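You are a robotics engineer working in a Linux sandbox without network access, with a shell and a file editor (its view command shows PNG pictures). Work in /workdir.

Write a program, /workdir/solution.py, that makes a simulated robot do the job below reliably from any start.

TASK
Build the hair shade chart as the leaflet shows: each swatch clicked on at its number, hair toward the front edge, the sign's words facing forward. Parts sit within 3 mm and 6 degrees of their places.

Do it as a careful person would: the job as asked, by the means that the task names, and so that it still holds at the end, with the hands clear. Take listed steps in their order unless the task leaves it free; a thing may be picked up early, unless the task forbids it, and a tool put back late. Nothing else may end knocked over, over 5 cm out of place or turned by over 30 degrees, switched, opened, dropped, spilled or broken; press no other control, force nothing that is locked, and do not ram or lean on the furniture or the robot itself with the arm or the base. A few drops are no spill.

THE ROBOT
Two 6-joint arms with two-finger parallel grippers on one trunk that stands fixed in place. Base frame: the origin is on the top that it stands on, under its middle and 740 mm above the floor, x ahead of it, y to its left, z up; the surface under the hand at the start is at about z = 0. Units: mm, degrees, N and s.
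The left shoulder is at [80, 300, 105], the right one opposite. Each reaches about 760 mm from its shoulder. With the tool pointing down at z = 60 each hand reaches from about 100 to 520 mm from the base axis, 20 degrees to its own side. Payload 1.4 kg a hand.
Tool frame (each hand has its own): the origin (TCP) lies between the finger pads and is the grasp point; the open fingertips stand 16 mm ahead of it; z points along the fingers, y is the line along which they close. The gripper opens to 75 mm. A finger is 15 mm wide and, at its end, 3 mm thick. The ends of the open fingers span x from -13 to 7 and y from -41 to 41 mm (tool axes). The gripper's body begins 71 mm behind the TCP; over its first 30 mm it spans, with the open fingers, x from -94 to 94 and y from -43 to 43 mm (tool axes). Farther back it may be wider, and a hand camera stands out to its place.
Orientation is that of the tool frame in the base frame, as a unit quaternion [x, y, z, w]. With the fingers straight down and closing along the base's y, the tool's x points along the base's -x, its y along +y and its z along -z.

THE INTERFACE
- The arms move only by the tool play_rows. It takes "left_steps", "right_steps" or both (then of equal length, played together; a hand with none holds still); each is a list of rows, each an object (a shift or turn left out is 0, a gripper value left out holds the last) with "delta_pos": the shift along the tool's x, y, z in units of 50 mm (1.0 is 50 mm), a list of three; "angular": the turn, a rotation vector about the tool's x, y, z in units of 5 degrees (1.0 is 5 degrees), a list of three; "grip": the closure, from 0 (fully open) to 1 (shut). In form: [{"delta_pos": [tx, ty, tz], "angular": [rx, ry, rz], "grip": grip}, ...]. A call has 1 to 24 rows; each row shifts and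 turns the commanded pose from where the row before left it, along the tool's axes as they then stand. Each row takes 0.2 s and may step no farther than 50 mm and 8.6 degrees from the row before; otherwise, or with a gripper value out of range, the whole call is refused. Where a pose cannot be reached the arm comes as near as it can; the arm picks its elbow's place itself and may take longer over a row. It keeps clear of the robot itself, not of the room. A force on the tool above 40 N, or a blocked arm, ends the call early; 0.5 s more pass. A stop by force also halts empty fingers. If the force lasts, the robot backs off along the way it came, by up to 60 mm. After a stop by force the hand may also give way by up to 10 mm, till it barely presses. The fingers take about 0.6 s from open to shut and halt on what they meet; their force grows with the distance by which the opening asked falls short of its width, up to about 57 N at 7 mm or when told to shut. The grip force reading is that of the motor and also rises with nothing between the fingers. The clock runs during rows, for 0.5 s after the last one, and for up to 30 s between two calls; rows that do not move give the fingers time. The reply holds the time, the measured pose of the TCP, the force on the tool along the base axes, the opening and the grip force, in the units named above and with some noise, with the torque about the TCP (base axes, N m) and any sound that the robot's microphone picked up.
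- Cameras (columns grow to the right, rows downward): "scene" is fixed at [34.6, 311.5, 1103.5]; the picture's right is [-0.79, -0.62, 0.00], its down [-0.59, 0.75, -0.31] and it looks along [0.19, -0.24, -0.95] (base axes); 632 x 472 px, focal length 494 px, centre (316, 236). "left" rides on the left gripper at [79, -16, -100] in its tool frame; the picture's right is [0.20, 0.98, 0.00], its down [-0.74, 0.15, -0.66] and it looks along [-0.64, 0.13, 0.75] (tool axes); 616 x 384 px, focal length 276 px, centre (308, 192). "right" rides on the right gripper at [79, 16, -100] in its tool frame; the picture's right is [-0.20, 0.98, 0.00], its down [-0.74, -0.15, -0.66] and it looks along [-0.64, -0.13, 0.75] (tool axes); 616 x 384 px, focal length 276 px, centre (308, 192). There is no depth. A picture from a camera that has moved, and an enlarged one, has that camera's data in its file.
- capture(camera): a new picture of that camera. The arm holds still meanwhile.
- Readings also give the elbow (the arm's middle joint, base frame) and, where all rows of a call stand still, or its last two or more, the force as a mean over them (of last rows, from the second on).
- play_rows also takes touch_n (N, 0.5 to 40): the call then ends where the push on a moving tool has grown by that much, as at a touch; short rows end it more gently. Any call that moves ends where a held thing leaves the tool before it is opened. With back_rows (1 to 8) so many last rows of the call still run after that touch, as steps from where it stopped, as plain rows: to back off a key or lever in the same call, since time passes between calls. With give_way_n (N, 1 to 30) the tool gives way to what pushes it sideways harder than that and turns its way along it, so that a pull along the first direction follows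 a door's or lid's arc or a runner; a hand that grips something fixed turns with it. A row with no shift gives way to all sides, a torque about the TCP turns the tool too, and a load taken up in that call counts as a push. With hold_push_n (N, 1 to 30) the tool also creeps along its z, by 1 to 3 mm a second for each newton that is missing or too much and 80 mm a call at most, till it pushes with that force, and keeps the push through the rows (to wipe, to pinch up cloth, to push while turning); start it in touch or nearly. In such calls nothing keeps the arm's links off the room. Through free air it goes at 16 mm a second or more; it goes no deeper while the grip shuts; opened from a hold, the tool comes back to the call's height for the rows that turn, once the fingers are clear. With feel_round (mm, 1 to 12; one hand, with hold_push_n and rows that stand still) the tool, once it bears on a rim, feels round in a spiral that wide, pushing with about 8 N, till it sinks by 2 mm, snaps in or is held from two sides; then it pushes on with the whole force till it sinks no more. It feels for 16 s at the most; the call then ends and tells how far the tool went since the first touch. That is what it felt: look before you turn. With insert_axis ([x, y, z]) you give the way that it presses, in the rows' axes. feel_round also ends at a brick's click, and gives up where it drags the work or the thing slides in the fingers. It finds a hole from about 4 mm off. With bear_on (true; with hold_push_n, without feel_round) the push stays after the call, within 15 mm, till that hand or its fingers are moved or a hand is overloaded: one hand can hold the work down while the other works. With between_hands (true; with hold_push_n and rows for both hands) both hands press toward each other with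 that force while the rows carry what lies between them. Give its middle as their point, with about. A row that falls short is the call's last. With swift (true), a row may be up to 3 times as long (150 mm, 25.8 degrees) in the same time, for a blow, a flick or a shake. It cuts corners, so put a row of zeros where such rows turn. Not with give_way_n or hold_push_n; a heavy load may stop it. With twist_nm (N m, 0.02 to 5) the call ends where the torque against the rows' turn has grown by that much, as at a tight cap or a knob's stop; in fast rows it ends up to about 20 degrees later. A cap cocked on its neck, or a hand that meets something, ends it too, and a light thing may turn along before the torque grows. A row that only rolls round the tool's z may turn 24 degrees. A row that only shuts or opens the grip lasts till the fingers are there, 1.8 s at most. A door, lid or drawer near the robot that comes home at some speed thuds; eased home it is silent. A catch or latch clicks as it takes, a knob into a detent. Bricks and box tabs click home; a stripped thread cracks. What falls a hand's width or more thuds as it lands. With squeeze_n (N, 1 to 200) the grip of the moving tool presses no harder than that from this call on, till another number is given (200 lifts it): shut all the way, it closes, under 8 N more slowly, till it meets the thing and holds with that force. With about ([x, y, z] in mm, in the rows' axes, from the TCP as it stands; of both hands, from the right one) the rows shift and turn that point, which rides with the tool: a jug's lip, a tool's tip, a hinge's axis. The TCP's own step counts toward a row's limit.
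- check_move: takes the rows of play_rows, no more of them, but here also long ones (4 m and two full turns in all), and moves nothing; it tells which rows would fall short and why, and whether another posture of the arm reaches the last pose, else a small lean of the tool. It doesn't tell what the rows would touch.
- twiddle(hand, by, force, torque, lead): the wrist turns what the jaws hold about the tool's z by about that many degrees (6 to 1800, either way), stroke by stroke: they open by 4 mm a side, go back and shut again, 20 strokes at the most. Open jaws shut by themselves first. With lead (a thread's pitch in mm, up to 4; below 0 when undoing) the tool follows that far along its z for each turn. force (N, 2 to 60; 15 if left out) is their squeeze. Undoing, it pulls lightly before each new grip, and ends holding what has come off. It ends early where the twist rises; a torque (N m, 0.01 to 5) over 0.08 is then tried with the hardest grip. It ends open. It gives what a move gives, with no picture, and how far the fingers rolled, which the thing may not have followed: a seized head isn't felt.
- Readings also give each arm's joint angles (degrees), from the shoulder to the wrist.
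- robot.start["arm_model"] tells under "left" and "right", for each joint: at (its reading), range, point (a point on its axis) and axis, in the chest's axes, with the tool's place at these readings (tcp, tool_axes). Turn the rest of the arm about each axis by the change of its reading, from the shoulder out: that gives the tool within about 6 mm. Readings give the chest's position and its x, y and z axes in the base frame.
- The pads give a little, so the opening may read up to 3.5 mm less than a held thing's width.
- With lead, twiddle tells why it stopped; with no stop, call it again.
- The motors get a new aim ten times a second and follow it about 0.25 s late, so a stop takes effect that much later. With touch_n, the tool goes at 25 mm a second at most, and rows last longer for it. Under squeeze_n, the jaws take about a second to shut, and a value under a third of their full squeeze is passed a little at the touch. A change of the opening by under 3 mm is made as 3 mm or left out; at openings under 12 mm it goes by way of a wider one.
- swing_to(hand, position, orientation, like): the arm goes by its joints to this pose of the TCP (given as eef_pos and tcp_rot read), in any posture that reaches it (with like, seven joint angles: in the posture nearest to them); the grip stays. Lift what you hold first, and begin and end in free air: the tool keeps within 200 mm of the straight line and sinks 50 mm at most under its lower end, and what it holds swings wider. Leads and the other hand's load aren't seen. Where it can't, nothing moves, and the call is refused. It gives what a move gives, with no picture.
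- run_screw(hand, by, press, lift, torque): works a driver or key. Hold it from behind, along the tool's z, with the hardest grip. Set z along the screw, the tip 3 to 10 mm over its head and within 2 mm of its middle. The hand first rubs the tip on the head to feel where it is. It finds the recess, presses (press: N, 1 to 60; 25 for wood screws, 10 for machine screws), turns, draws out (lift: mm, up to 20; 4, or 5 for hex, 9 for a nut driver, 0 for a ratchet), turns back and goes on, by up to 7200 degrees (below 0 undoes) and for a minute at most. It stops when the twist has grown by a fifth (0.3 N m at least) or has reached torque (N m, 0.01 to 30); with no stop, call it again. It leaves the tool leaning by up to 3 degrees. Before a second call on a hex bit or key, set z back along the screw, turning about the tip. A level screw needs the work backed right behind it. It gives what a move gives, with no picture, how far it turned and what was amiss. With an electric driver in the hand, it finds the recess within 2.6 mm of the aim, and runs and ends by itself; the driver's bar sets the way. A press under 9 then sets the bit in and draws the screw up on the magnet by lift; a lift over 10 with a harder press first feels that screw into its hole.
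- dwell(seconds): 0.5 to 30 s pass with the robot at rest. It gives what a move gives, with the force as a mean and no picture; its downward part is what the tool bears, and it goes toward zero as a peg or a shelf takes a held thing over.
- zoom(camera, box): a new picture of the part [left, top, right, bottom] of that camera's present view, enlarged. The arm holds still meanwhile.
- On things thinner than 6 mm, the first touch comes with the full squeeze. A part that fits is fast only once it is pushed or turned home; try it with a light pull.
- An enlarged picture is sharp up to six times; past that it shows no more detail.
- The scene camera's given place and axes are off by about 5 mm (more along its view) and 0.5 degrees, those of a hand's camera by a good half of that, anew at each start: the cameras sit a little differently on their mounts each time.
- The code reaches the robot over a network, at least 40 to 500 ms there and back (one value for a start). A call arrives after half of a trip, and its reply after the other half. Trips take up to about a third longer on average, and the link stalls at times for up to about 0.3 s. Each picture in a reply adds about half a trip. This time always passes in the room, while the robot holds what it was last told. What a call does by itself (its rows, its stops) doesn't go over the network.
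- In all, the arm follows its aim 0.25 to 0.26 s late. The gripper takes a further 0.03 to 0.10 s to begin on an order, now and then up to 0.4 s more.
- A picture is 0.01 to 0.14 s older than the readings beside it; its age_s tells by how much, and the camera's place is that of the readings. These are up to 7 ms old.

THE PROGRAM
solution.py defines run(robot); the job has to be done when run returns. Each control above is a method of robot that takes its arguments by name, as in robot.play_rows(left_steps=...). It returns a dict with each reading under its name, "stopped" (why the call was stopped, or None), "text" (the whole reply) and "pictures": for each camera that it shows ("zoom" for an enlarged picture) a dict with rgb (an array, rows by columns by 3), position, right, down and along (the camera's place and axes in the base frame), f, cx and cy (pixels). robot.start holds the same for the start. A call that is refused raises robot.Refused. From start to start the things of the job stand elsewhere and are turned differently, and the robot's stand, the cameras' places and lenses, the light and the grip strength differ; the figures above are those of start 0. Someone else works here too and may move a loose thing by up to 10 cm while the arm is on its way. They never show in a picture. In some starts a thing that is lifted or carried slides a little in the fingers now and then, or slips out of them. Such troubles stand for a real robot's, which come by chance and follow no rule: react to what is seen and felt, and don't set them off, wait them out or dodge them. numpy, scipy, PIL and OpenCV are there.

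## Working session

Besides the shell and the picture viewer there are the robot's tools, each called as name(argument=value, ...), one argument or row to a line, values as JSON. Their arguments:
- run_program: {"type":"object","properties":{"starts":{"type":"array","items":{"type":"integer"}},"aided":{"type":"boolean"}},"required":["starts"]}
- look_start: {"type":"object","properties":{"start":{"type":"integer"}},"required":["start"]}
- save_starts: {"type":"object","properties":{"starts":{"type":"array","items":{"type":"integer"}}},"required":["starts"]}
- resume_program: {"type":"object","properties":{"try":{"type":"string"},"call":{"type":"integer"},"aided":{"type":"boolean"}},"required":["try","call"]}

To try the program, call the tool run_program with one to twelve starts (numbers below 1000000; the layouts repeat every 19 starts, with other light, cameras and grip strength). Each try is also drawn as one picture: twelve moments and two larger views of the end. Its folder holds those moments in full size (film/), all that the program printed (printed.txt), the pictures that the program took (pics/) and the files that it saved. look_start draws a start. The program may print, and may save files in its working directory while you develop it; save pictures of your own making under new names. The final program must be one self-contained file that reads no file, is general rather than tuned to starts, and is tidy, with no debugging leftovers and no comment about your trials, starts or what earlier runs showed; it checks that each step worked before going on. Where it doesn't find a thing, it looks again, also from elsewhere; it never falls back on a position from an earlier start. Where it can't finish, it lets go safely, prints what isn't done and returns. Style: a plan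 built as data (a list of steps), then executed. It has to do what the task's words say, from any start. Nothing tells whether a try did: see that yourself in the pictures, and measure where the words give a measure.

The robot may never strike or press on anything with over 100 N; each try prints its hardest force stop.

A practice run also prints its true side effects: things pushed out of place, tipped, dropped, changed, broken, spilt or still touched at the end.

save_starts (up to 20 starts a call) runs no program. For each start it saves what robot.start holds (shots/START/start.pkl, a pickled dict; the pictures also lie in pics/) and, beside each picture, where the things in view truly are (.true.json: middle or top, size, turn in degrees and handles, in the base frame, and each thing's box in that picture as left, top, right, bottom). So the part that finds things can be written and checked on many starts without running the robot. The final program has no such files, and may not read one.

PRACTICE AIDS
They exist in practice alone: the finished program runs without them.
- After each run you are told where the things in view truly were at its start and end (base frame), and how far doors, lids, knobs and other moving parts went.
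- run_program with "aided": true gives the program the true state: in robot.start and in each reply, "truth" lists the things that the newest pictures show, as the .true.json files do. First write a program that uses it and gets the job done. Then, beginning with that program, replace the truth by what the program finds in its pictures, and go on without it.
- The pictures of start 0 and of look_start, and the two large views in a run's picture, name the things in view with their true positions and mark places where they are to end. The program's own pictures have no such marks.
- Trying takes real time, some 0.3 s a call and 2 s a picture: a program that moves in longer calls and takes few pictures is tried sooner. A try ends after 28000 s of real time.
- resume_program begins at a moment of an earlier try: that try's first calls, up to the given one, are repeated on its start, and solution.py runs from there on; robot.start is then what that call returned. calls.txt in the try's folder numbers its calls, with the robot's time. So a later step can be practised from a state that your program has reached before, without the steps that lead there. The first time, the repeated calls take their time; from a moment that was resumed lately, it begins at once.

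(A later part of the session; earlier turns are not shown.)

View /workdir/v/a.png

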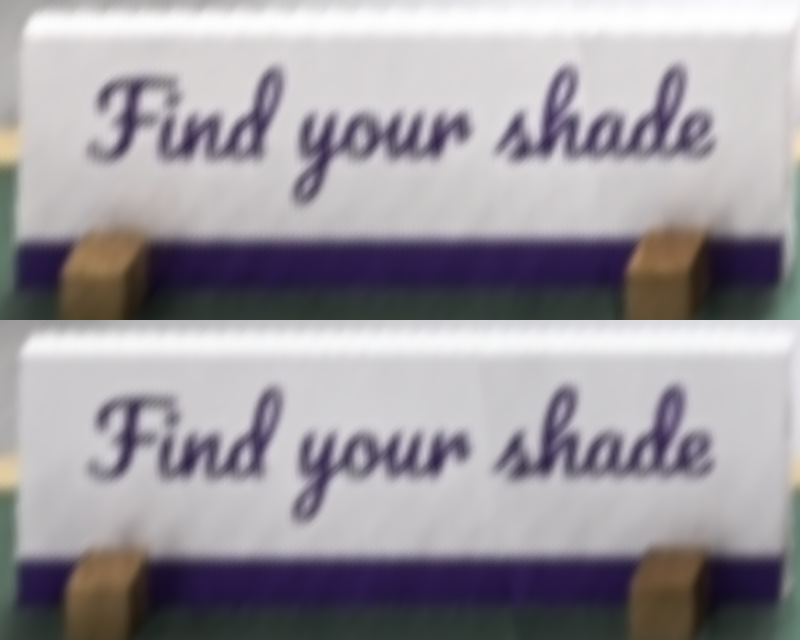

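```bash
cd /workdir; ls; ls src dev runs; wc src/*.py
```

```text
dev
mont.py
pics
runs
shots
solution.py
src
start0
v
dev:
calib.py
camT.pkl
e1.py
e2.py
e3.py
e4.py
exp.py
kin.py
labels.pkl
lib.py
mkprints.py
prints.txt
reach.py
t1.py
t10.py
t11.py
t12.py
t13.py
t2.py
t3.pkl
t3.py
t4.py
t5.py
t6.py
t7.py
t8.py
t9.py
vu.py

runs:
002_start3
003_start4
004_start4
005_start4
005_start8
006_start0
006_start1
006_start12
006_start14
006_start16
006_start17
006_start2
006_start6
006_start7
006_start9

src:
a_geom.py
b_shapes.py
c_view.py
  104   276  2106 src/a_geom.py
   81   657  4263 src/b_shapes.py
  201  1297 10439 src/c_view.py
  386  2230 16808 total
```

```bash
cd /workdir; cat src/a_geom.py src/b_shapes.py src/c_view.py
```

```text
import base64
import copy
import itertools
import zlib

import cv2
import numpy as np
from scipy.optimize import linear_sum_assignment
from scipy.spatial.transform import Rotation

# ---------------------------------------------------------------- rigid motions (mm, degrees)


def rotv(v):
    """Rotation matrix of a rotation vector in radians."""
    v = np.asarray(v, float)
    a = np.sqrt(v @ v)
    if a < 1e-12:
        return np.eye(3)
    x, y, z = v / a
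    K = np.array([[0, -z, y], [z, 0, -x], [-y, x, 0]])
    return np.eye(3) + np.sin(a) * K + (1 - np.cos(a)) * K @ K


def logr(R):
    return Rotation.from_matrix(R[:3, :3]).as_rotvec()


def Rx(deg):
    return rotv([np.radians(deg), 0, 0])


def Ry(deg):
    return rotv([0, np.radians(deg), 0])


def Rz(deg):
    return rotv([0, 0, np.radians(deg)])


def pose(R=None, p=(0, 0, 0)):
    T = np.eye(4)
    if R is not None:
        T[:3, :3] = R
    T[:3, 3] = p
    return T


def shift(x=0.0, y=0.0, z=0.0):
    return pose(None, (x, y, z))


def inv(T):
    return np.linalg.inv(T)


def app(T, P):
    return np.asarray(P, float) @ T[:3, :3].T + T[:3, 3]


def norm(v):
    return np.linalg.norm(v, axis=-1)


def unit(v):
    return v / np.maximum(np.linalg.norm(v, axis=-1, keepdims=True), 1e-9)


def wrap(deg):
    return (deg + 180) % 360 - 180


def yaw_of(T):
    return np.degrees(np.arctan2(T[1, 0] - T[0, 1], T[0, 0] + T[1, 1]))


def tilt_of(T):
    return np.degrees(np.arccos(np.clip(T[2, 2], -1, 1)))


def gap(A, B):
    """Distance and angle between two poses."""
    return norm(A[:3, 3] - B[:3, 3]), np.degrees(norm(logr(inv(A) @ B)))


def from_twist(x):
    """Pose of six numbers: a shift and a rotation vector in degrees."""
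    return pose(rotv(np.radians(x[3:])), x[:3])


def to_twist(T):
    return np.r_[T[:3, 3], np.degrees(logr(T))]


def between(A, B, s):
    return pose(A[:3, :3] @ rotv(s * logr(inv(A) @ B)), A[:3, 3] + s * (B[:3, 3] - A[:3, 3]))


def grid(*axes):
    return np.stack(np.meshgrid(*axes, indexing="ij"), -1).reshape(-1, len(axes)).astype(float)


DOWN = np.diag([-1.0, 1.0, -1.0])


# ---------------------------------------------------------------- shapes of the parts
# A part's frame has x toward the chart's back, y to its left and z up from its underside.


class Shape:
    """Boxes (x0, x1, y0, y1, z0, z1) and level circles (x, y, z, r), with points on their edges.

    Lines are (points, the way they face). Soft boxes hide and obstruct like the others but have no edges to look for.
    """

    def __init__(self, boxes, circles=(), soft=(), lines=(), step=3.0, bevel=0.6):
        self.boxes = np.array(list(boxes) + list(soft), float).reshape(-1, 3, 2)
        self.lo, self.hi = self.boxes[:, :, 0].min(0), self.boxes[:, :, 1].max(0)
        self.corners = grid(*np.c_[self.lo, self.hi])
        eye, rows = np.eye(3), []
        for box in self.boxes[:len(boxes)]:
            for a, i, j in itertools.product(range(3), range(2), range(2)):
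                b, c = (a + 1) % 3, (a + 2) % 3
                lo, hi = box[a, 0] + 1.2, box[a, 1] - 1.2
                count = max(1, round(min((hi - lo) / step, 9 * np.sqrt(abs(hi - lo)) / step)))
                for s in lo + (hi - lo) * (np.arange(count) + 0.5) / count:
                    point = s * eye[a] + box[b, i] * eye[b] + box[c, j] * eye[c]
                    n1, n2 = (2 * i - 1) * eye[b], (2 * j - 1) * eye[c]
                    full = [self.holds(point + 0.2 * d, len(boxes)) for d in (n1 - n2, n2 - n1, n1 + n2)]
                    if not any(full):
                        rows.append(np.r_[point - bevel * (n1 + n2), eye[a], n1, n2, bevel])
                    elif full[2] and full[0] != full[1]:
                        rows.append(np.r_[point, eye[a], -n1 if full[0] else n1, -n2 if full[1] else n2, 0])
        for x, y, z, r in circles:
            for a in np.linspace(0, 2 * np.pi, max(12, round(6 * r / step)), endpoint=False):
                c, s = np.cos(a), np.sin(a)
                rows.append(np.r_[x + r * c, y + r * s, z, -s, c, 0, eye[2], eye[2], 0])
        for points, facing in lines:
            points = np.array(points, float)
            way = np.r_[0, np.cumsum(norm(np.diff(points, axis=0)))]
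            for s in np.arange(step / 2, way[-1], step):
                a, b = (np.array([np.interp(s + d, way, axis) for axis in points.T]) for d in (-0.3, 0.3))
                rows.append(np.r_[(a + b) / 2, unit(b - a), facing, facing, 0])
        self.edges = np.array(rows).reshape(-1, 13)

    def holds(self, point, count):
        boxes = self.boxes[:count]
        return bool(((point > boxes[:, :, 0]) & (point < boxes[:, :, 1])).all(1).any())

    def outline(self, eye):
        """Points and directions of the edges that face an eye, all in the shape's frame."""
        P, D, N1, N2, r = np.split(self.edges, [3, 6, 9, 12], axis=1)
        ray = unit(eye - P)
        f1, f2 = (ray * N1).sum(1), (ray * N2).sum(1)
        mid, side = unit(N1 + N2), unit(np.cross(ray, D))
        side *= np.sign((side * mid).sum(1))[:, None]
        crease = np.minimum(f1, f2) > 0
        P = P + r * np.where(crease[:, None], mid, side)
        seen = np.where(crease, np.minimum(f1, f2) > 0.08, np.maximum(f1, f2) > 0)
        return P[seen], D[seen], (P + 0.9 * mid)[seen]

    def hides(self, eye, P, grow=0.0):
        """Which points lie behind or within the shape, seen from an eye."""
        d = eye - P
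        d = 1 / np.where(np.abs(d) < 1e-9, 1e-9, d)[:, None]
        a = (self.boxes[:, :, 0] - grow - P[:, None]) * d
        b = (self.boxes[:, :, 1] + grow - P[:, None]) * d
        near, far = np.minimum(a, b).max(2), np.maximum(a, b).min(2)
        return ((near < far) & (far > 0) & (near < 1)).any(1)

    def distance(self, P):
        """Signed distance of points to the shape."""
        d = np.maximum(self.boxes[:, :, 0] - P[:, None], P[:, None] - self.boxes[:, :, 1])
        return (norm(np.maximum(d, 0)) + np.minimum(d.max(2), 0)).min(1)


def block(x, y, dx, dy, z0, z1):
    return (x - dx / 2, x + dx / 2, y - dy / 2, y + dy / 2, z0, z1)


def frame_of(x, y, dx, dy, wall, z0, z1):
    """The four walls of a rectangular rim."""
    return ([block(x + s * (dx - wall) / 2, y, wall, dy, z0, z1) for s in (-1, 1)]
            + [block(x, y + s * (dy - wall) / 2, dx - 2 * wall, wall, z0, z1) for s in (-1, 1)])


# ---------------------------------------------------------------- pictures and edge fitting


class View:
    """One picture with its camera's pose T and a mask of what the robot itself covers."""

    BINS = 8

    def __init__(self, pic):
        self.rgb = np.ascontiguousarray(pic["rgb"], np.uint8)
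        self.f, self.c = float(pic["f"]), np.array([pic["cx"], pic["cy"]], float) - 0.5
        U, _, V = np.linalg.svd(np.c_[pic["right"], pic["down"], pic["along"]])
        self.T = pose(U @ V, pic["position"])
        self.size = np.array(self.rgb.shape[1::-1])
        self.covered = np.zeros(self.rgb.shape[:2], np.uint8)
        self.soft = cv2.GaussianBlur(self.rgb.astype(np.float32), (0, 0), 0.7)
        self._edge_maps = None

    def around(self, P, border=40):
        """The part of this view that shows some points."""
        uv = self.project(P)
        u0, v0 = np.clip(uv.min(0) - border, 0, self.size - 20).astype(int)
        u1, v1 = np.clip(uv.max(0) + border, (u0 + 20, v0 + 20), self.size).astype(int)
        part = copy.copy(self)
        part.rgb, part.soft, part.covered = (a[v0:v1, u0:u1].copy() for a in (self.rgb, self.soft, self.covered))
        part.c, part.size, part._edge_maps = self.c - (u0, v0), np.array([u1 - u0, v1 - v0]), None
        return part

    def project(self, P):
        Q = app(inv(self.T), P)
        return Q[..., :2] / np.maximum(Q[..., 2:], 1e-3) * self.f + self.c

    def onto(self, uv, z):
        """Where pixels meet the level plane at height z."""
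        uv = (np.asarray(uv, float) - self.c) / self.f
        d = np.concatenate([uv, np.ones_like(uv[..., :1])], -1) @ self.T[:3, :3].T
        return self.T[:3, 3] + d * (z - self.T[2, 3]) / d[..., 2:]

    def shows(self, uv, border=3):
        inside = ((uv > border) & (uv < self.size - 1 - border)).all(-1)
        ij = np.clip(np.rint(uv), 0, self.size - 1).astype(int)
        return inside & (self.covered[ij[..., 1], ij[..., 0]] == 0)

    def cover(self, P, grow=3):
        """Masks the convex hull of some points."""
        hull = cv2.convexHull(np.clip(self.project(P), -2e4, 2e4).astype(np.int32))
        cv2.fillConvexPoly(self.covered, hull, 1)
        cv2.polylines(self.covered, [hull], True, 1, max(1, int(2 * grow)))

    def colours(self, uv):
        flat = np.clip(uv, -1e4, 1e4).astype(np.float32).reshape(-1, 2)
        count = len(flat)
        flat = np.resize(flat, (count // 1000 + 1, 1000, 2))
        out = cv2.remap(self.soft, flat, None, cv2.INTER_LINEAR, borderMode=cv2.BORDER_REPLICATE)
        return out.reshape(-1, 3)[:count].reshape(uv.shape[:-1] + (3,))

    def edge_maps(self):
        """For each direction, every pixel's distance to the nearest edge of that direction."""
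        if self._edge_maps is None:
            image = 12 * np.sqrt(cv2.GaussianBlur(self.soft, (0, 0), 0.9) + 12)
            gx, gy = cv2.Sobel(image, cv2.CV_32F, 1, 0), cv2.Sobel(image, cv2.CV_32F, 0, 1)
            best = (gx ** 2 + gy ** 2).argmax(2)[..., None]
            gx, gy = (np.take_along_axis(g, best, 2)[..., 0] for g in (gx, gy))
            thin = cv2.Canny((8 * gx).astype(np.int16), (8 * gy).astype(np.int16), 90, 170, L2gradient=True) > 0
            angle = np.arctan2(gy, gx) / np.pi * self.BINS
            half = self.BINS / 2
            self._edge_maps = np.stack([
                cv2.distanceTransform((~(thin & (np.abs((angle - k + half) % self.BINS - half) < 1.1))).astype(np.uint8),
                                      cv2.DIST_L2, 3) for k in range(self.BINS)])
        return self._edge_maps

    def outline(self, parts, blockers=()):
        """Edge points and directions of (shape, pose) pairs that nothing hides."""
        eye, found = self.T[:3, 3], []
        for shape, T in parts:
            P, D, Q = shape.outline(app(inv(T), eye))
            found.append(np.c_[app(T, P), D @ T[:3, :3].T, app(T, Q)])
        E = np.vstack(found)
        E = E[(np.abs(self.project(E[:, :3]) - self.size / 2) < self.size / 2 + 60).all(1)]
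        for group, grow in ((parts, 0.0), (blockers, 1.5)):
            for shape, T in group:
                E = E[~shape.hides(app(inv(T), eye), app(inv(T), E[:, 6:]), grow)]
        return E[:, :3], E[:, 3:6]

    def normals(self, P, D):
        uv = self.project(P)
        along = unit(self.project(P + 0.1 * D) - uv)
        return uv, along[..., ::-1] * [-1, 1]

    def crossings(self, uv, normal, reach):
        """Offsets and strengths (0 to 1) of the edges met along each point's normal."""
        steps = np.arange(-reach - 2, reach + 3.0)
        along = normal[:, ::-1] * [1, -1]
        at = (uv[:, None, None] + steps[:, None, None] * normal[:, None, None]
              + np.array([-1.5, 0, 1.5])[:, None] * along[:, None, None])
        profile = self.colours(at).mean(2)
        slope = norm(profile[:, 2:] - profile[:, :-2])
        a, b, c = slope[:, :-2], slope[:, 1:-1], slope[:, 2:]
        peak = (b > a) & (b >= c)
        offset = steps[2:-2] + np.where(peak, 0.5 * (a - c) / np.minimum(a - 2 * b + c, -1e-6), 0)
        level = b ** 2 / (profile[:, 2:-2].mean(2) + 12)
        return offset, peak * (level > 0.25) * level / (level + 1.5)


class Fit:
    """How far some parts must be moved (a world motion) to lie on the edges of the pictures."""

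    def __init__(self, move, twist, score, count, cov):
        self.move, self.twist, self.score, self.count, self.cov = move, twist, score, count, cov


def refine(views, outlines, frame, sigma, twist, widths=(4.0, 2.5, 1.5, 1.0, 0.8)):
    """Draws outlines onto edges. The twist is taken in the frame and held near zero by sigma."""
    prior, back = np.diag(1 / np.maximum(sigma, 1e-3) ** 2), inv(frame)
    twist, H, hits, count = np.array(twist, float), prior, 0.0, 0
    for width in widths:
        move, rows = frame @ from_twist(twist) @ back, []
        centre = app(move, frame[:3, 3])
        for view, (P, D) in zip(views, outlines):
            P = app(move, P)
            uv, normal = view.normals(P, D @ move[:3, :3].T)
            ok = view.shows(uv)
            if ok.sum() < 4:
                continue
            P, uv, normal = P[ok], uv[ok], normal[ok]
            Q = app(inv(view.T), P)
            pull = np.c_[normal, -(normal * Q[:, :2]).sum(1) / Q[:, 2]] * view.f / Q[:, 2:] @ view.T[:3, :3].T
            J = np.c_[pull @ frame[:3, :3], np.radians(np.cross(P - centre, pull) @ frame[:3, :3])]
            rows.append((J, *view.crossings(uv, normal, int(2.5 * width + 1))))
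        if not rows:
            return Fit(np.eye(4), np.zeros(6), 0.0, 0, np.linalg.inv(prior))
        J, offset, strength = (np.concatenate(column) for column in zip(*rows))
        step, index = np.zeros(6), np.arange(len(J))
        for _ in range(4):
            miss = offset - (J @ step)[:, None]
            weight = strength * np.exp(-0.5 * (miss / width) ** 2)
            pick = weight.argmax(1)
            w = weight[index, pick] / (1.5 * width) ** 2
            H = J.T @ (J * w[:, None]) + prior
            step = np.linalg.solve(H, J.T @ (w * offset[index, pick]) - prior @ twist)
        twist += step
        hits, count = weight[index, pick].sum(), len(J)
    return Fit(frame @ from_twist(twist) @ back, twist, hits / max(count, 1), count, np.linalg.inv(H))


def fit(views, parts, frame, sigma, blockers=(), tries=1500, keep=6):
    """Searches the motions that sigma allows for the one that best lays the parts on the edges."""
    sigma, back = np.array(sigma, float), inv(frame)
    outlines = [view.outline(parts, blockers) for view in views]
    rng = np.random.default_rng(0)
    probes = []
    for view, (P, D) in zip(views, outlines):
        uv, normal = view.normals(P, D)
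        some = rng.permutation(np.flatnonzero(view.shows(uv)))[:160]
        bins = np.rint(np.arctan2(normal[some, 1], normal[some, 0]) / np.pi * View.BINS).astype(int) % View.BINS
        probes.append((view, app(back, P[some]), bins))

    def rate(twists, width):
        turns = Rotation.from_rotvec(twists[:, 3:], degrees=True).as_matrix()
        total = np.zeros(len(twists))
        for view, P, bins in probes:
            uv = view.project(app(frame, P @ turns.transpose(0, 2, 1) + twists[:, None, :3]))
            ij = np.clip(np.rint(uv), 0, view.size - 1).astype(int)
            near = np.maximum(0, 1 - view.edge_maps()[bins, ij[..., 1], ij[..., 0]] / width)
            total += np.where(view.shows(uv), near, 0.2).sum(1)
        return total

    seeds = [np.zeros(6)]
    if tries:
        twists = rng.normal(size=(tries, 6)) * sigma
        twists = twists[np.argsort(-rate(twists, 10))[:3 * keep]]
        for spread, width in ((0.4, 8), (0.25, 6), (0.15, 4)):
            brood = twists[:, None] + spread * sigma * rng.normal(size=(len(twists), 30, 6))
            brood[:, 0] = twists
            marks = rate(brood.reshape(-1, 6), width).reshape(len(twists), -1)
            twists = brood[np.arange(len(twists)), marks.argmax(1)][np.argsort(-marks.max(1))]
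        seeds += list(twists[:keep])
    fits = [refine(views, outlines, frame, sigma, seed) for seed in seeds]
    most = max(f.count for f in fits)
    best = max(fits, key=lambda f: (f.score * f.count + 0.25 * (most - f.count)) / max(most, 1)
               - 0.002 * ((f.twist / np.maximum(sigma, 1e-3)) ** 2).sum())
    moved = [(shape, best.move @ T) for shape, T in parts]
    outlines = [(app(inv(best.move), P), D @ best.move[:3, :3])
                for P, D in (view.outline(moved, blockers) for view in views)]
    return refine(views, outlines, frame, sigma, best.twist, (2.0, 1.2, 0.8, 0.8))


def stitch(whole, tiles, scale):
    """Joins enlarged pictures of one camera into a single large one."""
    height, width = (int(n * scale) for n in whole["rgb"].shape[:2])
    out = dict(whole, rgb=cv2.resize(np.asarray(whole["rgb"], np.uint8), (width, height), interpolation=cv2.INTER_CUBIC),
               f=whole["f"] * scale, cx=whole["cx"] * scale, cy=whole["cy"] * scale)
    for pic in tiles:
        k = out["f"] / pic["f"]
        M = np.array([[k, 0, out["cx"] - 0.5 - k * (pic["cx"] - 0.5)], [0, k, out["cy"] - 0.5 - k * (pic["cy"] - 0.5)]])
        rgb = np.asarray(pic["rgb"], np.uint8)
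        part = cv2.warpAffine(np.ones(rgb.shape[:2], np.uint8), M, (width, height), flags=cv2.INTER_NEAREST) > 0
        out["rgb"][part] = cv2.warpAffine(rgb, M, (width, height), borderMode=cv2.BORDER_REPLICATE)[part]
    return out
```

```bash
cd /workdir; cat dev/lib.py dev/kin.py dev/exp.py; cat dev/t5.py | head -60; cat dev/t8.py | head -50; cat dev/t11.py; cut -c1-200 dev/prints.txt
```

```text
import glob, json, pickle, time, sys, os
for _f in sorted(glob.glob('/workdir/src/*.py')): exec(compile(open(_f).read(),_f,'exec'))
np.set_printoptions(precision=2,suppress=True,linewidth=170)
def loadpic(f):
    f=f[:-4] if f.endswith('.png') else f
    p=json.load(open(f+'.json')); p={k:np.array(v) if isinstance(v,list) else v for k,v in p.items()}
    p['rgb']=cv2.imread(f+'.png')[:,:,::-1].copy(); return p
def save(im,n='a'): cv2.imwrite(f'/workdir/v/{n}.png',np.ascontiguousarray(im[:,:,::-1]) if im.ndim==3 else im)
def tile(ims,cols):
    h=max(i.shape[0] for i in ims); w=max(i.shape[1] for i in ims)
    M=np.zeros((h*((len(ims)+cols-1)//cols),w*cols,3),np.uint8)
    for k,i in enumerate(ims): M[k//cols*h:k//cols*h+i.shape[0],k%cols*w:k%cols*w+i.shape[1]]=i if i.ndim==3 else i[...,None]
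    return M
def draw(v,parts,blockers=(),s=1,im=None,col=(0,255,0),text=None):
    if im is None:
        im=v.rgb.copy(); im[v.covered>0]=im[v.covered>0]//2+np.array([40,0,0],np.uint8)
        im=cv2.resize(im,None,fx=s,fy=s,interpolation=cv2.INTER_CUBIC if s>1 else cv2.INTER_AREA)
    if parts:
        P,D=v.outline(parts,blockers); uv=v.project(P)
        for u in uv[v.shows(uv)]: cv2.circle(im,tuple(int(x) for x in np.rint(((u+.5)*s-.5)*16)),12,col,-1,cv2.LINE_AA,4)
    if text: cv2.putText(im,text,(3,12),0,.45,(255,255,0))
    return im
def rect(v,F,xr,yr,s):
    X,Y=np.meshgrid(np.arange(xr[1],xr[0],-1/s),np.arange(yr[1],yr[0],-1/s),indexing='ij')
    return v.colours(v.project(app(F,np.stack([X,Y,0*X],-1)))).astype(np.uint8)
def runpics(run):
    """(call, name, kw, readings, picture file) for each picture of a run that saved log.pkl"""
    d=glob.glob(f'/workdir/runs/{run:03d}_*')[0]
    log=pickle.load(open(d+'/log.pkl','rb'))
    fs=sorted([f for f in glob.glob(d+'/pics/*.png') if not os.path.basename(f).startswith('000_')],key=lambda f:int(os.path.basename(f).split('_')[0]))
    out=[];last=None
    for n,name,kw,e in log:
        if 'left_eef_pos' in e: last=e
        if name in('capture','zoom') and len(out)<len(fs): out.append((n,name,kw,last,fs[len(out)]))
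    return out,log
def readT(e,h): return pose(Rotation.from_quat(e[h+'_tcp_rot']).as_matrix(),e[h+'_eef_pos'])

def coverfingers(v,T,w):
    for s in(-1,1):
        P=np.array([(9,0,17),(-6,0,17),(9,4,17),(-6,4,17),(14,0,-65),(-65,0,-65),(18,26,-65),(-65,26,-65)],float)
        P[:,1]=s*(P[:,1]+w/2); v.cover(app(T,P),3*v.f/130)
    v.cover(app(T,grid([-94,5],[-60,60],[-66,-80])),5)
def mosaic(s):
    fs=sorted(glob.glob(f'/workdir/runs/006_start{s}/pics/*zoom.png'))
    return stitch(loadpic(sorted(glob.glob(f'/workdir/runs/006_start{s}/pics/*scene.png'))[-1]),[loadpic(f) for f in fs],3)
SV=[0,1,2,6,7,9,12,14,16,17]
def truth(s):
    T={}
    for cam in ['scene','left','right']:
        for t in json.load(open(f'/workdir/shots/{s%19}/pics/000_{cam}.true.json'))['things']: T[(t['name'],tuple(t['centre']))]=t
    return list(T.values())
import numpy as np
from scipy.spatial.transform import Rotation as Rot

def rotv(v):
    v = np.asarray(v, float); a = np.sqrt(v @ v)
    if a < 1e-12: return np.eye(3)
    x, y, z = v / a
    K = np.array([[0, -z, y], [z, 0, -x], [-y, x, 0]])
    return np.eye(3) + np.sin(a) * K + (1 - np.cos(a)) * K @ K
def logr(R): return Rot.from_matrix(R).as_rotvec()
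def Rx(d): return rotv([np.radians(d), 0, 0])
def Ry(d): return rotv([0, np.radians(d), 0])
def Rz(d): return rotv([0, 0, np.radians(d)])
def pose(R=None, p=(0, 0, 0)):
    T = np.eye(4)
    if R is not None: T[:3, :3] = R
    T[:3, 3] = p
    return T
def inv(T): return pose(T[:3, :3].T, -T[:3, :3].T @ T[:3, 3])
def app(T, P): return np.asarray(P, float) @ T[:3, :3].T + T[:3, 3]
DOWN = np.diag([-1., 1, -1])
class Arm:
    def __init__(s, m, chest):
        k = [0, 1, 3, 4, 5, 6]
        s.q0 = np.array(m['at'])[k]; s.rng = np.array(m['range'])[k]
        s.pt = np.array(m['point'])[k] + chest
        a = np.array(m['axis'])[k]; s.ax = a / np.linalg.norm(a, axis=1)[:, None]
        U, _, V = np.linalg.svd(np.array(m['tool_axes']).T)
        s.T0 = pose(U @ V, np.array(m['tcp']) + chest)
    def fk(s, q, full=False):
        T = np.eye(4); P = []; A = []
        for i in range(6):
            P.append(app(T, s.pt[i])); A.append(T[:3, :3] @ s.ax[i])
            R = rotv(s.ax[i] * np.radians(q[i] - s.q0[i]))
            T = T @ pose(R, s.pt[i] - R @ s.pt[i])
        T = T @ s.T0
        return (T, np.array(P), np.array(A)) if full else T
    def ik(s, T, q=None, margin=3):
        q = s.q0.copy() if q is None else np.array(q, float)
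        for it in range(60):
            C, P, A = s.fk(q, True)
            e = np.r_[T[:3, 3] - C[:3, 3], 200 * logr(T[:3, :3] @ C[:3, :3].T)]
            if np.linalg.norm(e) < 0.2: return q
            J = np.r_[np.cross(A, C[:3, 3] - P).T, 200 * A.T]
            d = np.degrees(np.linalg.solve(J.T @ J + 30 * np.eye(6), J.T @ e))
            q = np.clip(q + d * min(1, 25 / np.abs(d).max()), s.rng[:, 0] + margin, s.rng[:, 1] - margin)
        return None
import pickle, time
np.set_printoptions(precision=2,suppress=True,linewidth=160)
class Bot:
    def __init__(s, robot):
        s.r=robot; s.last=robot.start; s.log=[]; s.n=0
        s.save('start',{},robot.start)
    def save(s,name,kw,r):
        e={k:v for k,v in r.items() if k!='pictures'}
        e['pictures']={c:{k:v for k,v in p.items() if k!='rgb'} for c,p in r.get('pictures',{}).items()}
        s.log.append((s.n,name,kw,e))
    def call(s,name,**kw):
        r=getattr(s.r,name)(**kw); s.n+=1
        s.save(name,kw,r)
        if 'left_eef_pos' in r: s.last=r
        if r.get('stopped'): print('STOPPED',s.n,r['stopped'])
        return r
    def dump(s): pickle.dump(s.log,open('log.pkl','wb'))
    def T(s,h): return pose(Rot.from_quat(s.last[h+'_tcp_rot']).as_matrix(), s.last[h+'_eef_pos'])
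    def rows(s,A,B,step=30,ang=6):
        w=logr(A[:3,:3].T@B[:3,:3]); d=B[:3,3]-A[:3,3]
        n=int(max(1,np.ceil(max(np.linalg.norm(d)/step,np.degrees(np.linalg.norm(w))/ang))))
        return [{'delta_pos':list((A[:3,:3]@rotv(w*i/n)).T@d/n/50),'angular':list(np.degrees(w)/n/5)} for i in range(n)]
    def play(s,h,rows,**kw):
        for i in range(0,len(rows),24):
            r=s.call('play_rows',**{h+'_steps':rows[i:i+24]},**kw)
            if r['stopped']: break
        return r
    def goto(s,h,T,n=1,**kw):
        for i in range(n): r=s.play(h,s.rows(s.T(h),T),**kw)
        return r
    def shift(s,h,d,step=30,**kw):
        A=s.T(h); return s.play(h,s.rows(A,pose(None,d)@A,step),**kw)
    def show(s,h,tag=''):
        T=s.T(h); print(s.n,tag,T[:3,3],np.degrees(logr(T[:3,:3]@DOWN.T)),'F',s.last[h+'_wrist_force'],'q',s.last[h+'_joint angles'],'w',s.last[h+'_gripper_width'])
    def zoomat(s,P,mm,cam='scene'):
        c=s.r.start['pictures'][cam] if cam=='scene' else s.call('capture',camera=cam)['pictures'][cam]
        d=np.array(P)-c['position']; z=d@c['along']; u=c['cx']+c['f']*(d@c['right'])/z; v=c['cy']+c['f']*(d@c['down'])/z
        H,W=c['rgb'].shape[:2]; h=mm*c['f']/z/2; w=h*W/H
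        u=np.clip(u,w,W-w); v=np.clip(v,h,H-h)
        return s.call('zoom',camera=cam,box=[int(u-w),int(v-h),int(u+w),int(v+h)])
_out=open('out.txt','w')
def print(*a):
    _out.write(' '.join(str(x) for x in a)+'\n'); _out.flush()
def tool(p,yaw=0,tilt=0,side=0): return pose(Rz(yaw)@Rx(side)@Ry(-tilt)@DOWN,p)
from calib import *
from t1 import mkbase
def mkstrip(th=4,rx=24,rz=20,px=13,ps=10,pz=12,hx=-4,hy=109,hr=4.5,dx=-19,dr=9,pitch=52,bev=.9,dz=0.1):
    ys=np.array([1.5,.5,-.5,-1.5])*pitch
    return Shape([block(0,0,80,240,0,th),(rx,40,-120,120,th,rz)]+[block(px,y,ps,ps,th,pz) for y in ys],[(hx,y,th,hr) for y in(-hy,hy)]+[(dx,y,th+dz,dr) for y in ys],step=2,bevel=bev)
if __name__=='__main__':
    P='../runs/004_start4/pics/'; V=[]; par=dict(zip(mkstrip.__code__.co_varnames,mkstrip.__defaults__)); S=mkstrip()
    for f,x in [('003_zoom',335),('007_zoom',335),('010_zoom',335),('014_zoom',335),('002_left',335),('006_left',335),('009_left',335),('013_left',335),('037_zoom',443),('038_zoom',335),('039_zoom',227)]:
        v=View(loadpic(P+f)); T=shift(x,380,6)
        if int(f[:3])<20:
            w=View(loadpic(P+'%03d_left'%(int(f[:3])-('zoom' in f)))); al=[(S,shift(x,380,6)) for x in(227,335,443)]
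            for k in range(2): r=fit([w],al,w.T,[5,5,5,2,2,2],tries=5000); w.T=inv(r.move)@w.T
            v.T=w.T
            for k in range(2): r=fit([v],al,T,[1,1,1,.6,.6,.6],keep=20); v.T=inv(r.move)@v.T
        else: r=fit([v],[(S,T)],T,[8,8,4,.3,.3,.5]); v.T=inv(r.move)@v.T
        V.append((v,T))
    calibrate(mkstrip,par,{k:.2 for k in par if k!='rz'},V)
    S=mkstrip(**par); save(tile([draw(v,[(S,T)]) for v,T in V[:4]],2))
from calib import *
def mkbase(top=16,low=14,ins=2,pinz=28,pr=2.6,ch=1.5,px=-24.5,pp=84.5,sx=128,sy=100,so=27,wall=4,sz=29,bev=.6):
    pins=[(px+i*pp,y) for i in(-1,0,1) for y in(-109,109)]
    return Shape([block(0,0,296,260,0,low),block(0,0,296-2*ins,260-2*ins,low,top)]+sum([frame_of(sx,y,so,so,wall,top,sz) for y in(-sy,sy)],[]),
       [(x,y,z,r) for x,y in pins for z,r in((pinz,pr),(pinz-ch,4),(top,4))],[block(x,y,6,6,top,pinz-.2) for x,y in pins],bevel=bev)
if __name__=='__main__':
    par=dict(zip(mkbase.__code__.co_varnames,mkbase.__defaults__)); B=mkbase(); V=[]
    TB=pose(Rz(-4),[345,85,0]); pics,log=runpics(4); Ts=pickle.load(open('t3.pkl','rb'))
    for (n,name,kw,e,f),T in list(zip(pics[-32:],Ts))[::2]:
        v=View(loadpic(f)); coverfingers(v,readT(e,kw['camera']),75); v.T=T; V.append((v,TB))
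    C=pickle.load(open('camT.pkl','rb'))
    for s in SV:
        v=View(mosaic(s)); v.T=C[s]; t=[t for t in truth(s) if t['name']=='chart base'][0]; TB=pose(Rz(t['yaw']+90),[*t['centre'][:2],0])
        V.append((v.around(app(TB,B.corners),60),TB))
    TB=pose(Rz(-1),[341,93,0]); P='../runs/002_start3/pics/'
    for f in['010_zoom','012_zoom']: V.append((View(loadpic(P+f)),TB))
    for v,T in V:
        for k in range(2):
            r=fit([v],[(B,T)],T,[5,5,8,.4,.4,.4]) if v.T[2,3]>500 else fit([v],[(B,T)],v.T,[4,4,4,1.5,1.5,1.5],tries=4000); v.T=inv(r.move)@v.T
    st={k:.3 for k in par if k!='sz'}; st.update(top=.5,low=.8,pinz=.5,ins=.5)
    calibrate(mkbase,par,st,V)
    B=mkbase(**par); save(tile([draw(v,[(B,T)]) for v,T in V[-2:]+V[18:20]],2))
from lib import *
def mkf(x1=12.5,t1=16.5,x2=9.8,z2=-2,x3=9,x4=-5,x5=-40):
    L=[]
    for s in(-1,1):
        for pl in([(x1,t1,-45),(x2,4,z2),(x3,3,12)],[(6.5,0,16),(-1.5,0,16)],[(x4,0,13),(x5,0,-32)]):
            L.append(([(x,s*(37.5+y),z) for x,y,z in pl],(1,0,0)))
    return Shape([],soft=[(0,1,0,1,-301,-300)],lines=L,step=1.5)
V=[]
for s in range(19):
    d=pickle.load(open(f'../shots/{s}/start.pkl','rb'))
    for h in('left','right'):
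        v=View(d['pictures'][h]); v.T=inv(readT(d,h))@v.T; V.append(v)
par=dict(zip(mkf.__code__.co_varnames,mkf.__defaults__)); sig=np.array([2.5,2.5,2.5,.3,.3,.3])
for it in range(5):
    F=mkf(**par); rs=[fit([v],[(F,np.eye(4))],pose(None,v.T[:3,3]),sig,tries=600,keep=3) for v in V]; tw=np.array([r.twist for r in rs])
    print(par,np.median(tw[::2],0),np.median(tw[1::2],0),tw.std(0),np.mean([r.score for r in rs]),np.min([r.score for r in rs]))
    def tot(p):
        F=mkf(**p); R=[refine([v],[v.outline([(F,np.eye(4))])],pose(None,v.T[:3,3]),sig,r.twist,(1.5,1,.8)) for v,r in zip(V,rs)]
        return np.mean([r.score-.004*((r.twist/sig)**2).sum() for r in R])
    for k in par:
        c=[round(par[k]+d*(3 if k=='z2' else 1)*.7**it,2) for d in(-1,0,1)]; par[k]=c[np.argmax([tot({**par,k:x}) for x in c])]
ims=[]
for v,r in list(zip(V,rs))[:4]: v.T=inv(r.move)@v.T; ims.append(draw(v,[(F,np.eye(4))],s=1.3)[150:440,140:660])
save(tile(ims,2))
NUMBER_INK = ink(
    "eNrNWO2S4yAMQ+b93/kC/pIN+XE7t712ZrdJXMBYlmwyxo8+APja7yAyJZ7L+sCu55T40SQDcsQz4JnJLaMaxtWwroohHRlvI/A2Ajqf+/hsam9t"
    "ecX7mNvLbeAN6vUOxTbhJXDjsx9CioCyHZ5ArZDM3BPBsbEF4+EIgqNg//ZNjt7fdgdGmQ1rGloDPtX2b7pb+8eia2x45tSNVXfZS91gBSGA+jgi"
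    "LygRODu9EppJWRlR0J1LMuoJQ9m5ZzsRLHmwL5AZMAtT2u3FgFytGjKr9JmQi56Oz3V6tW4idfY+wikgviDfw6i/hdZzOBGFg4kURsW2BE5DtAZQ"
    "6tvfya9tmM3gI+QwrGVtZmWw4bP9MSc1yZLn4HB/edw7oxCMoupjeYXgCsD6n4ZxUKuP0AFuoDVsPYyQPoNZFIKcOw2kolHmiGo0FUZKnxu8FK2p"
    "e40q0if4GqguhEYjPVOo6vycmexc7rhklNInxAJOhqCHqCFrUfKGqpeHHb1HcdlGUlCsm0AYBgGFusHkX+faf2RdLZZ5syVjynmjGhM6HzJUy5JV"
    "BLkVsqgOC5A55exeUEoGG6aQeFEFaoUsa5b4CG9Q0l3zyh+Gi55Jlxp1TelPat9FB0ujJ1uYIojc4oaSyZHtg/pmEAZlRAHnQolCHLNciK5skfFi"
    "MOmjIsXShzJtlb4K1KebCYaGLlCEGnzu4SAio1yLiQRdACom4A6baGCPIr7ElfWspEM5oBGeRQxuz03j0DrDEIpQCU5Yko/ZKIVsj1vR+H3pE0ka"
    "gQ9LsUWkdMGZMzX4xRBfVsFLx9GQtkAldUY3iFwMNpXXGYzea6OvoVkSvaiUbkmx0hNHrGZrY5QUbYrzOzgBtEh9/5BuobU+mk7KGeG21uVLGUXl"
    "R7hKJFR8LGotYXv9cfZ2lWntwFSGtDXOQ5z5PAW9f1R1pREi49DgqkDZo57B/gdQnfLaZI1OjZnU+0xUUhTwzG0Gc5Px47JU8TPmZP9SWkN600Cd"
    "yLBXDaeBT7e0OPBisBxUpdbjVklea86p3wHyBIGfU+oP+4sNdg==").reshape(12, -1)
SIGN_INK = ink(
    "eNq1UwGOwzAIw+b/f74Yk1u6rGt3uqFKSRNsDIGIUwMRl8bV6RUC4PAZdoI5Dc4Dgi8CM3EgHuGvibmKxE6s6zpcuHiDeOAY76Toeifm55XYpCCQ"
    "iof+C/2vYrB4Yu6CBQpXEJkMPIseJVbu9bH0Z8KMVSZ6ndfhDAVi1RZGYFet4FWz9h2K/TozmB6XpuqMCjQWvXz5pNx2YnRz0I4lONpdx1rD9F3Q"
    "kbw9K7K/Ay9gASLObHWuhBKkEVRSmY9+qINynluh1yID/bxOhTYrFrGHZzmtgcou7dHwJNlxvAKPURG+m6L6ASsm4GznDQ79etWpedf1I8OdMfmL"
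    "8YvEX6nEPqE3EBsD8A8yfjvqB21vA0w=")
```

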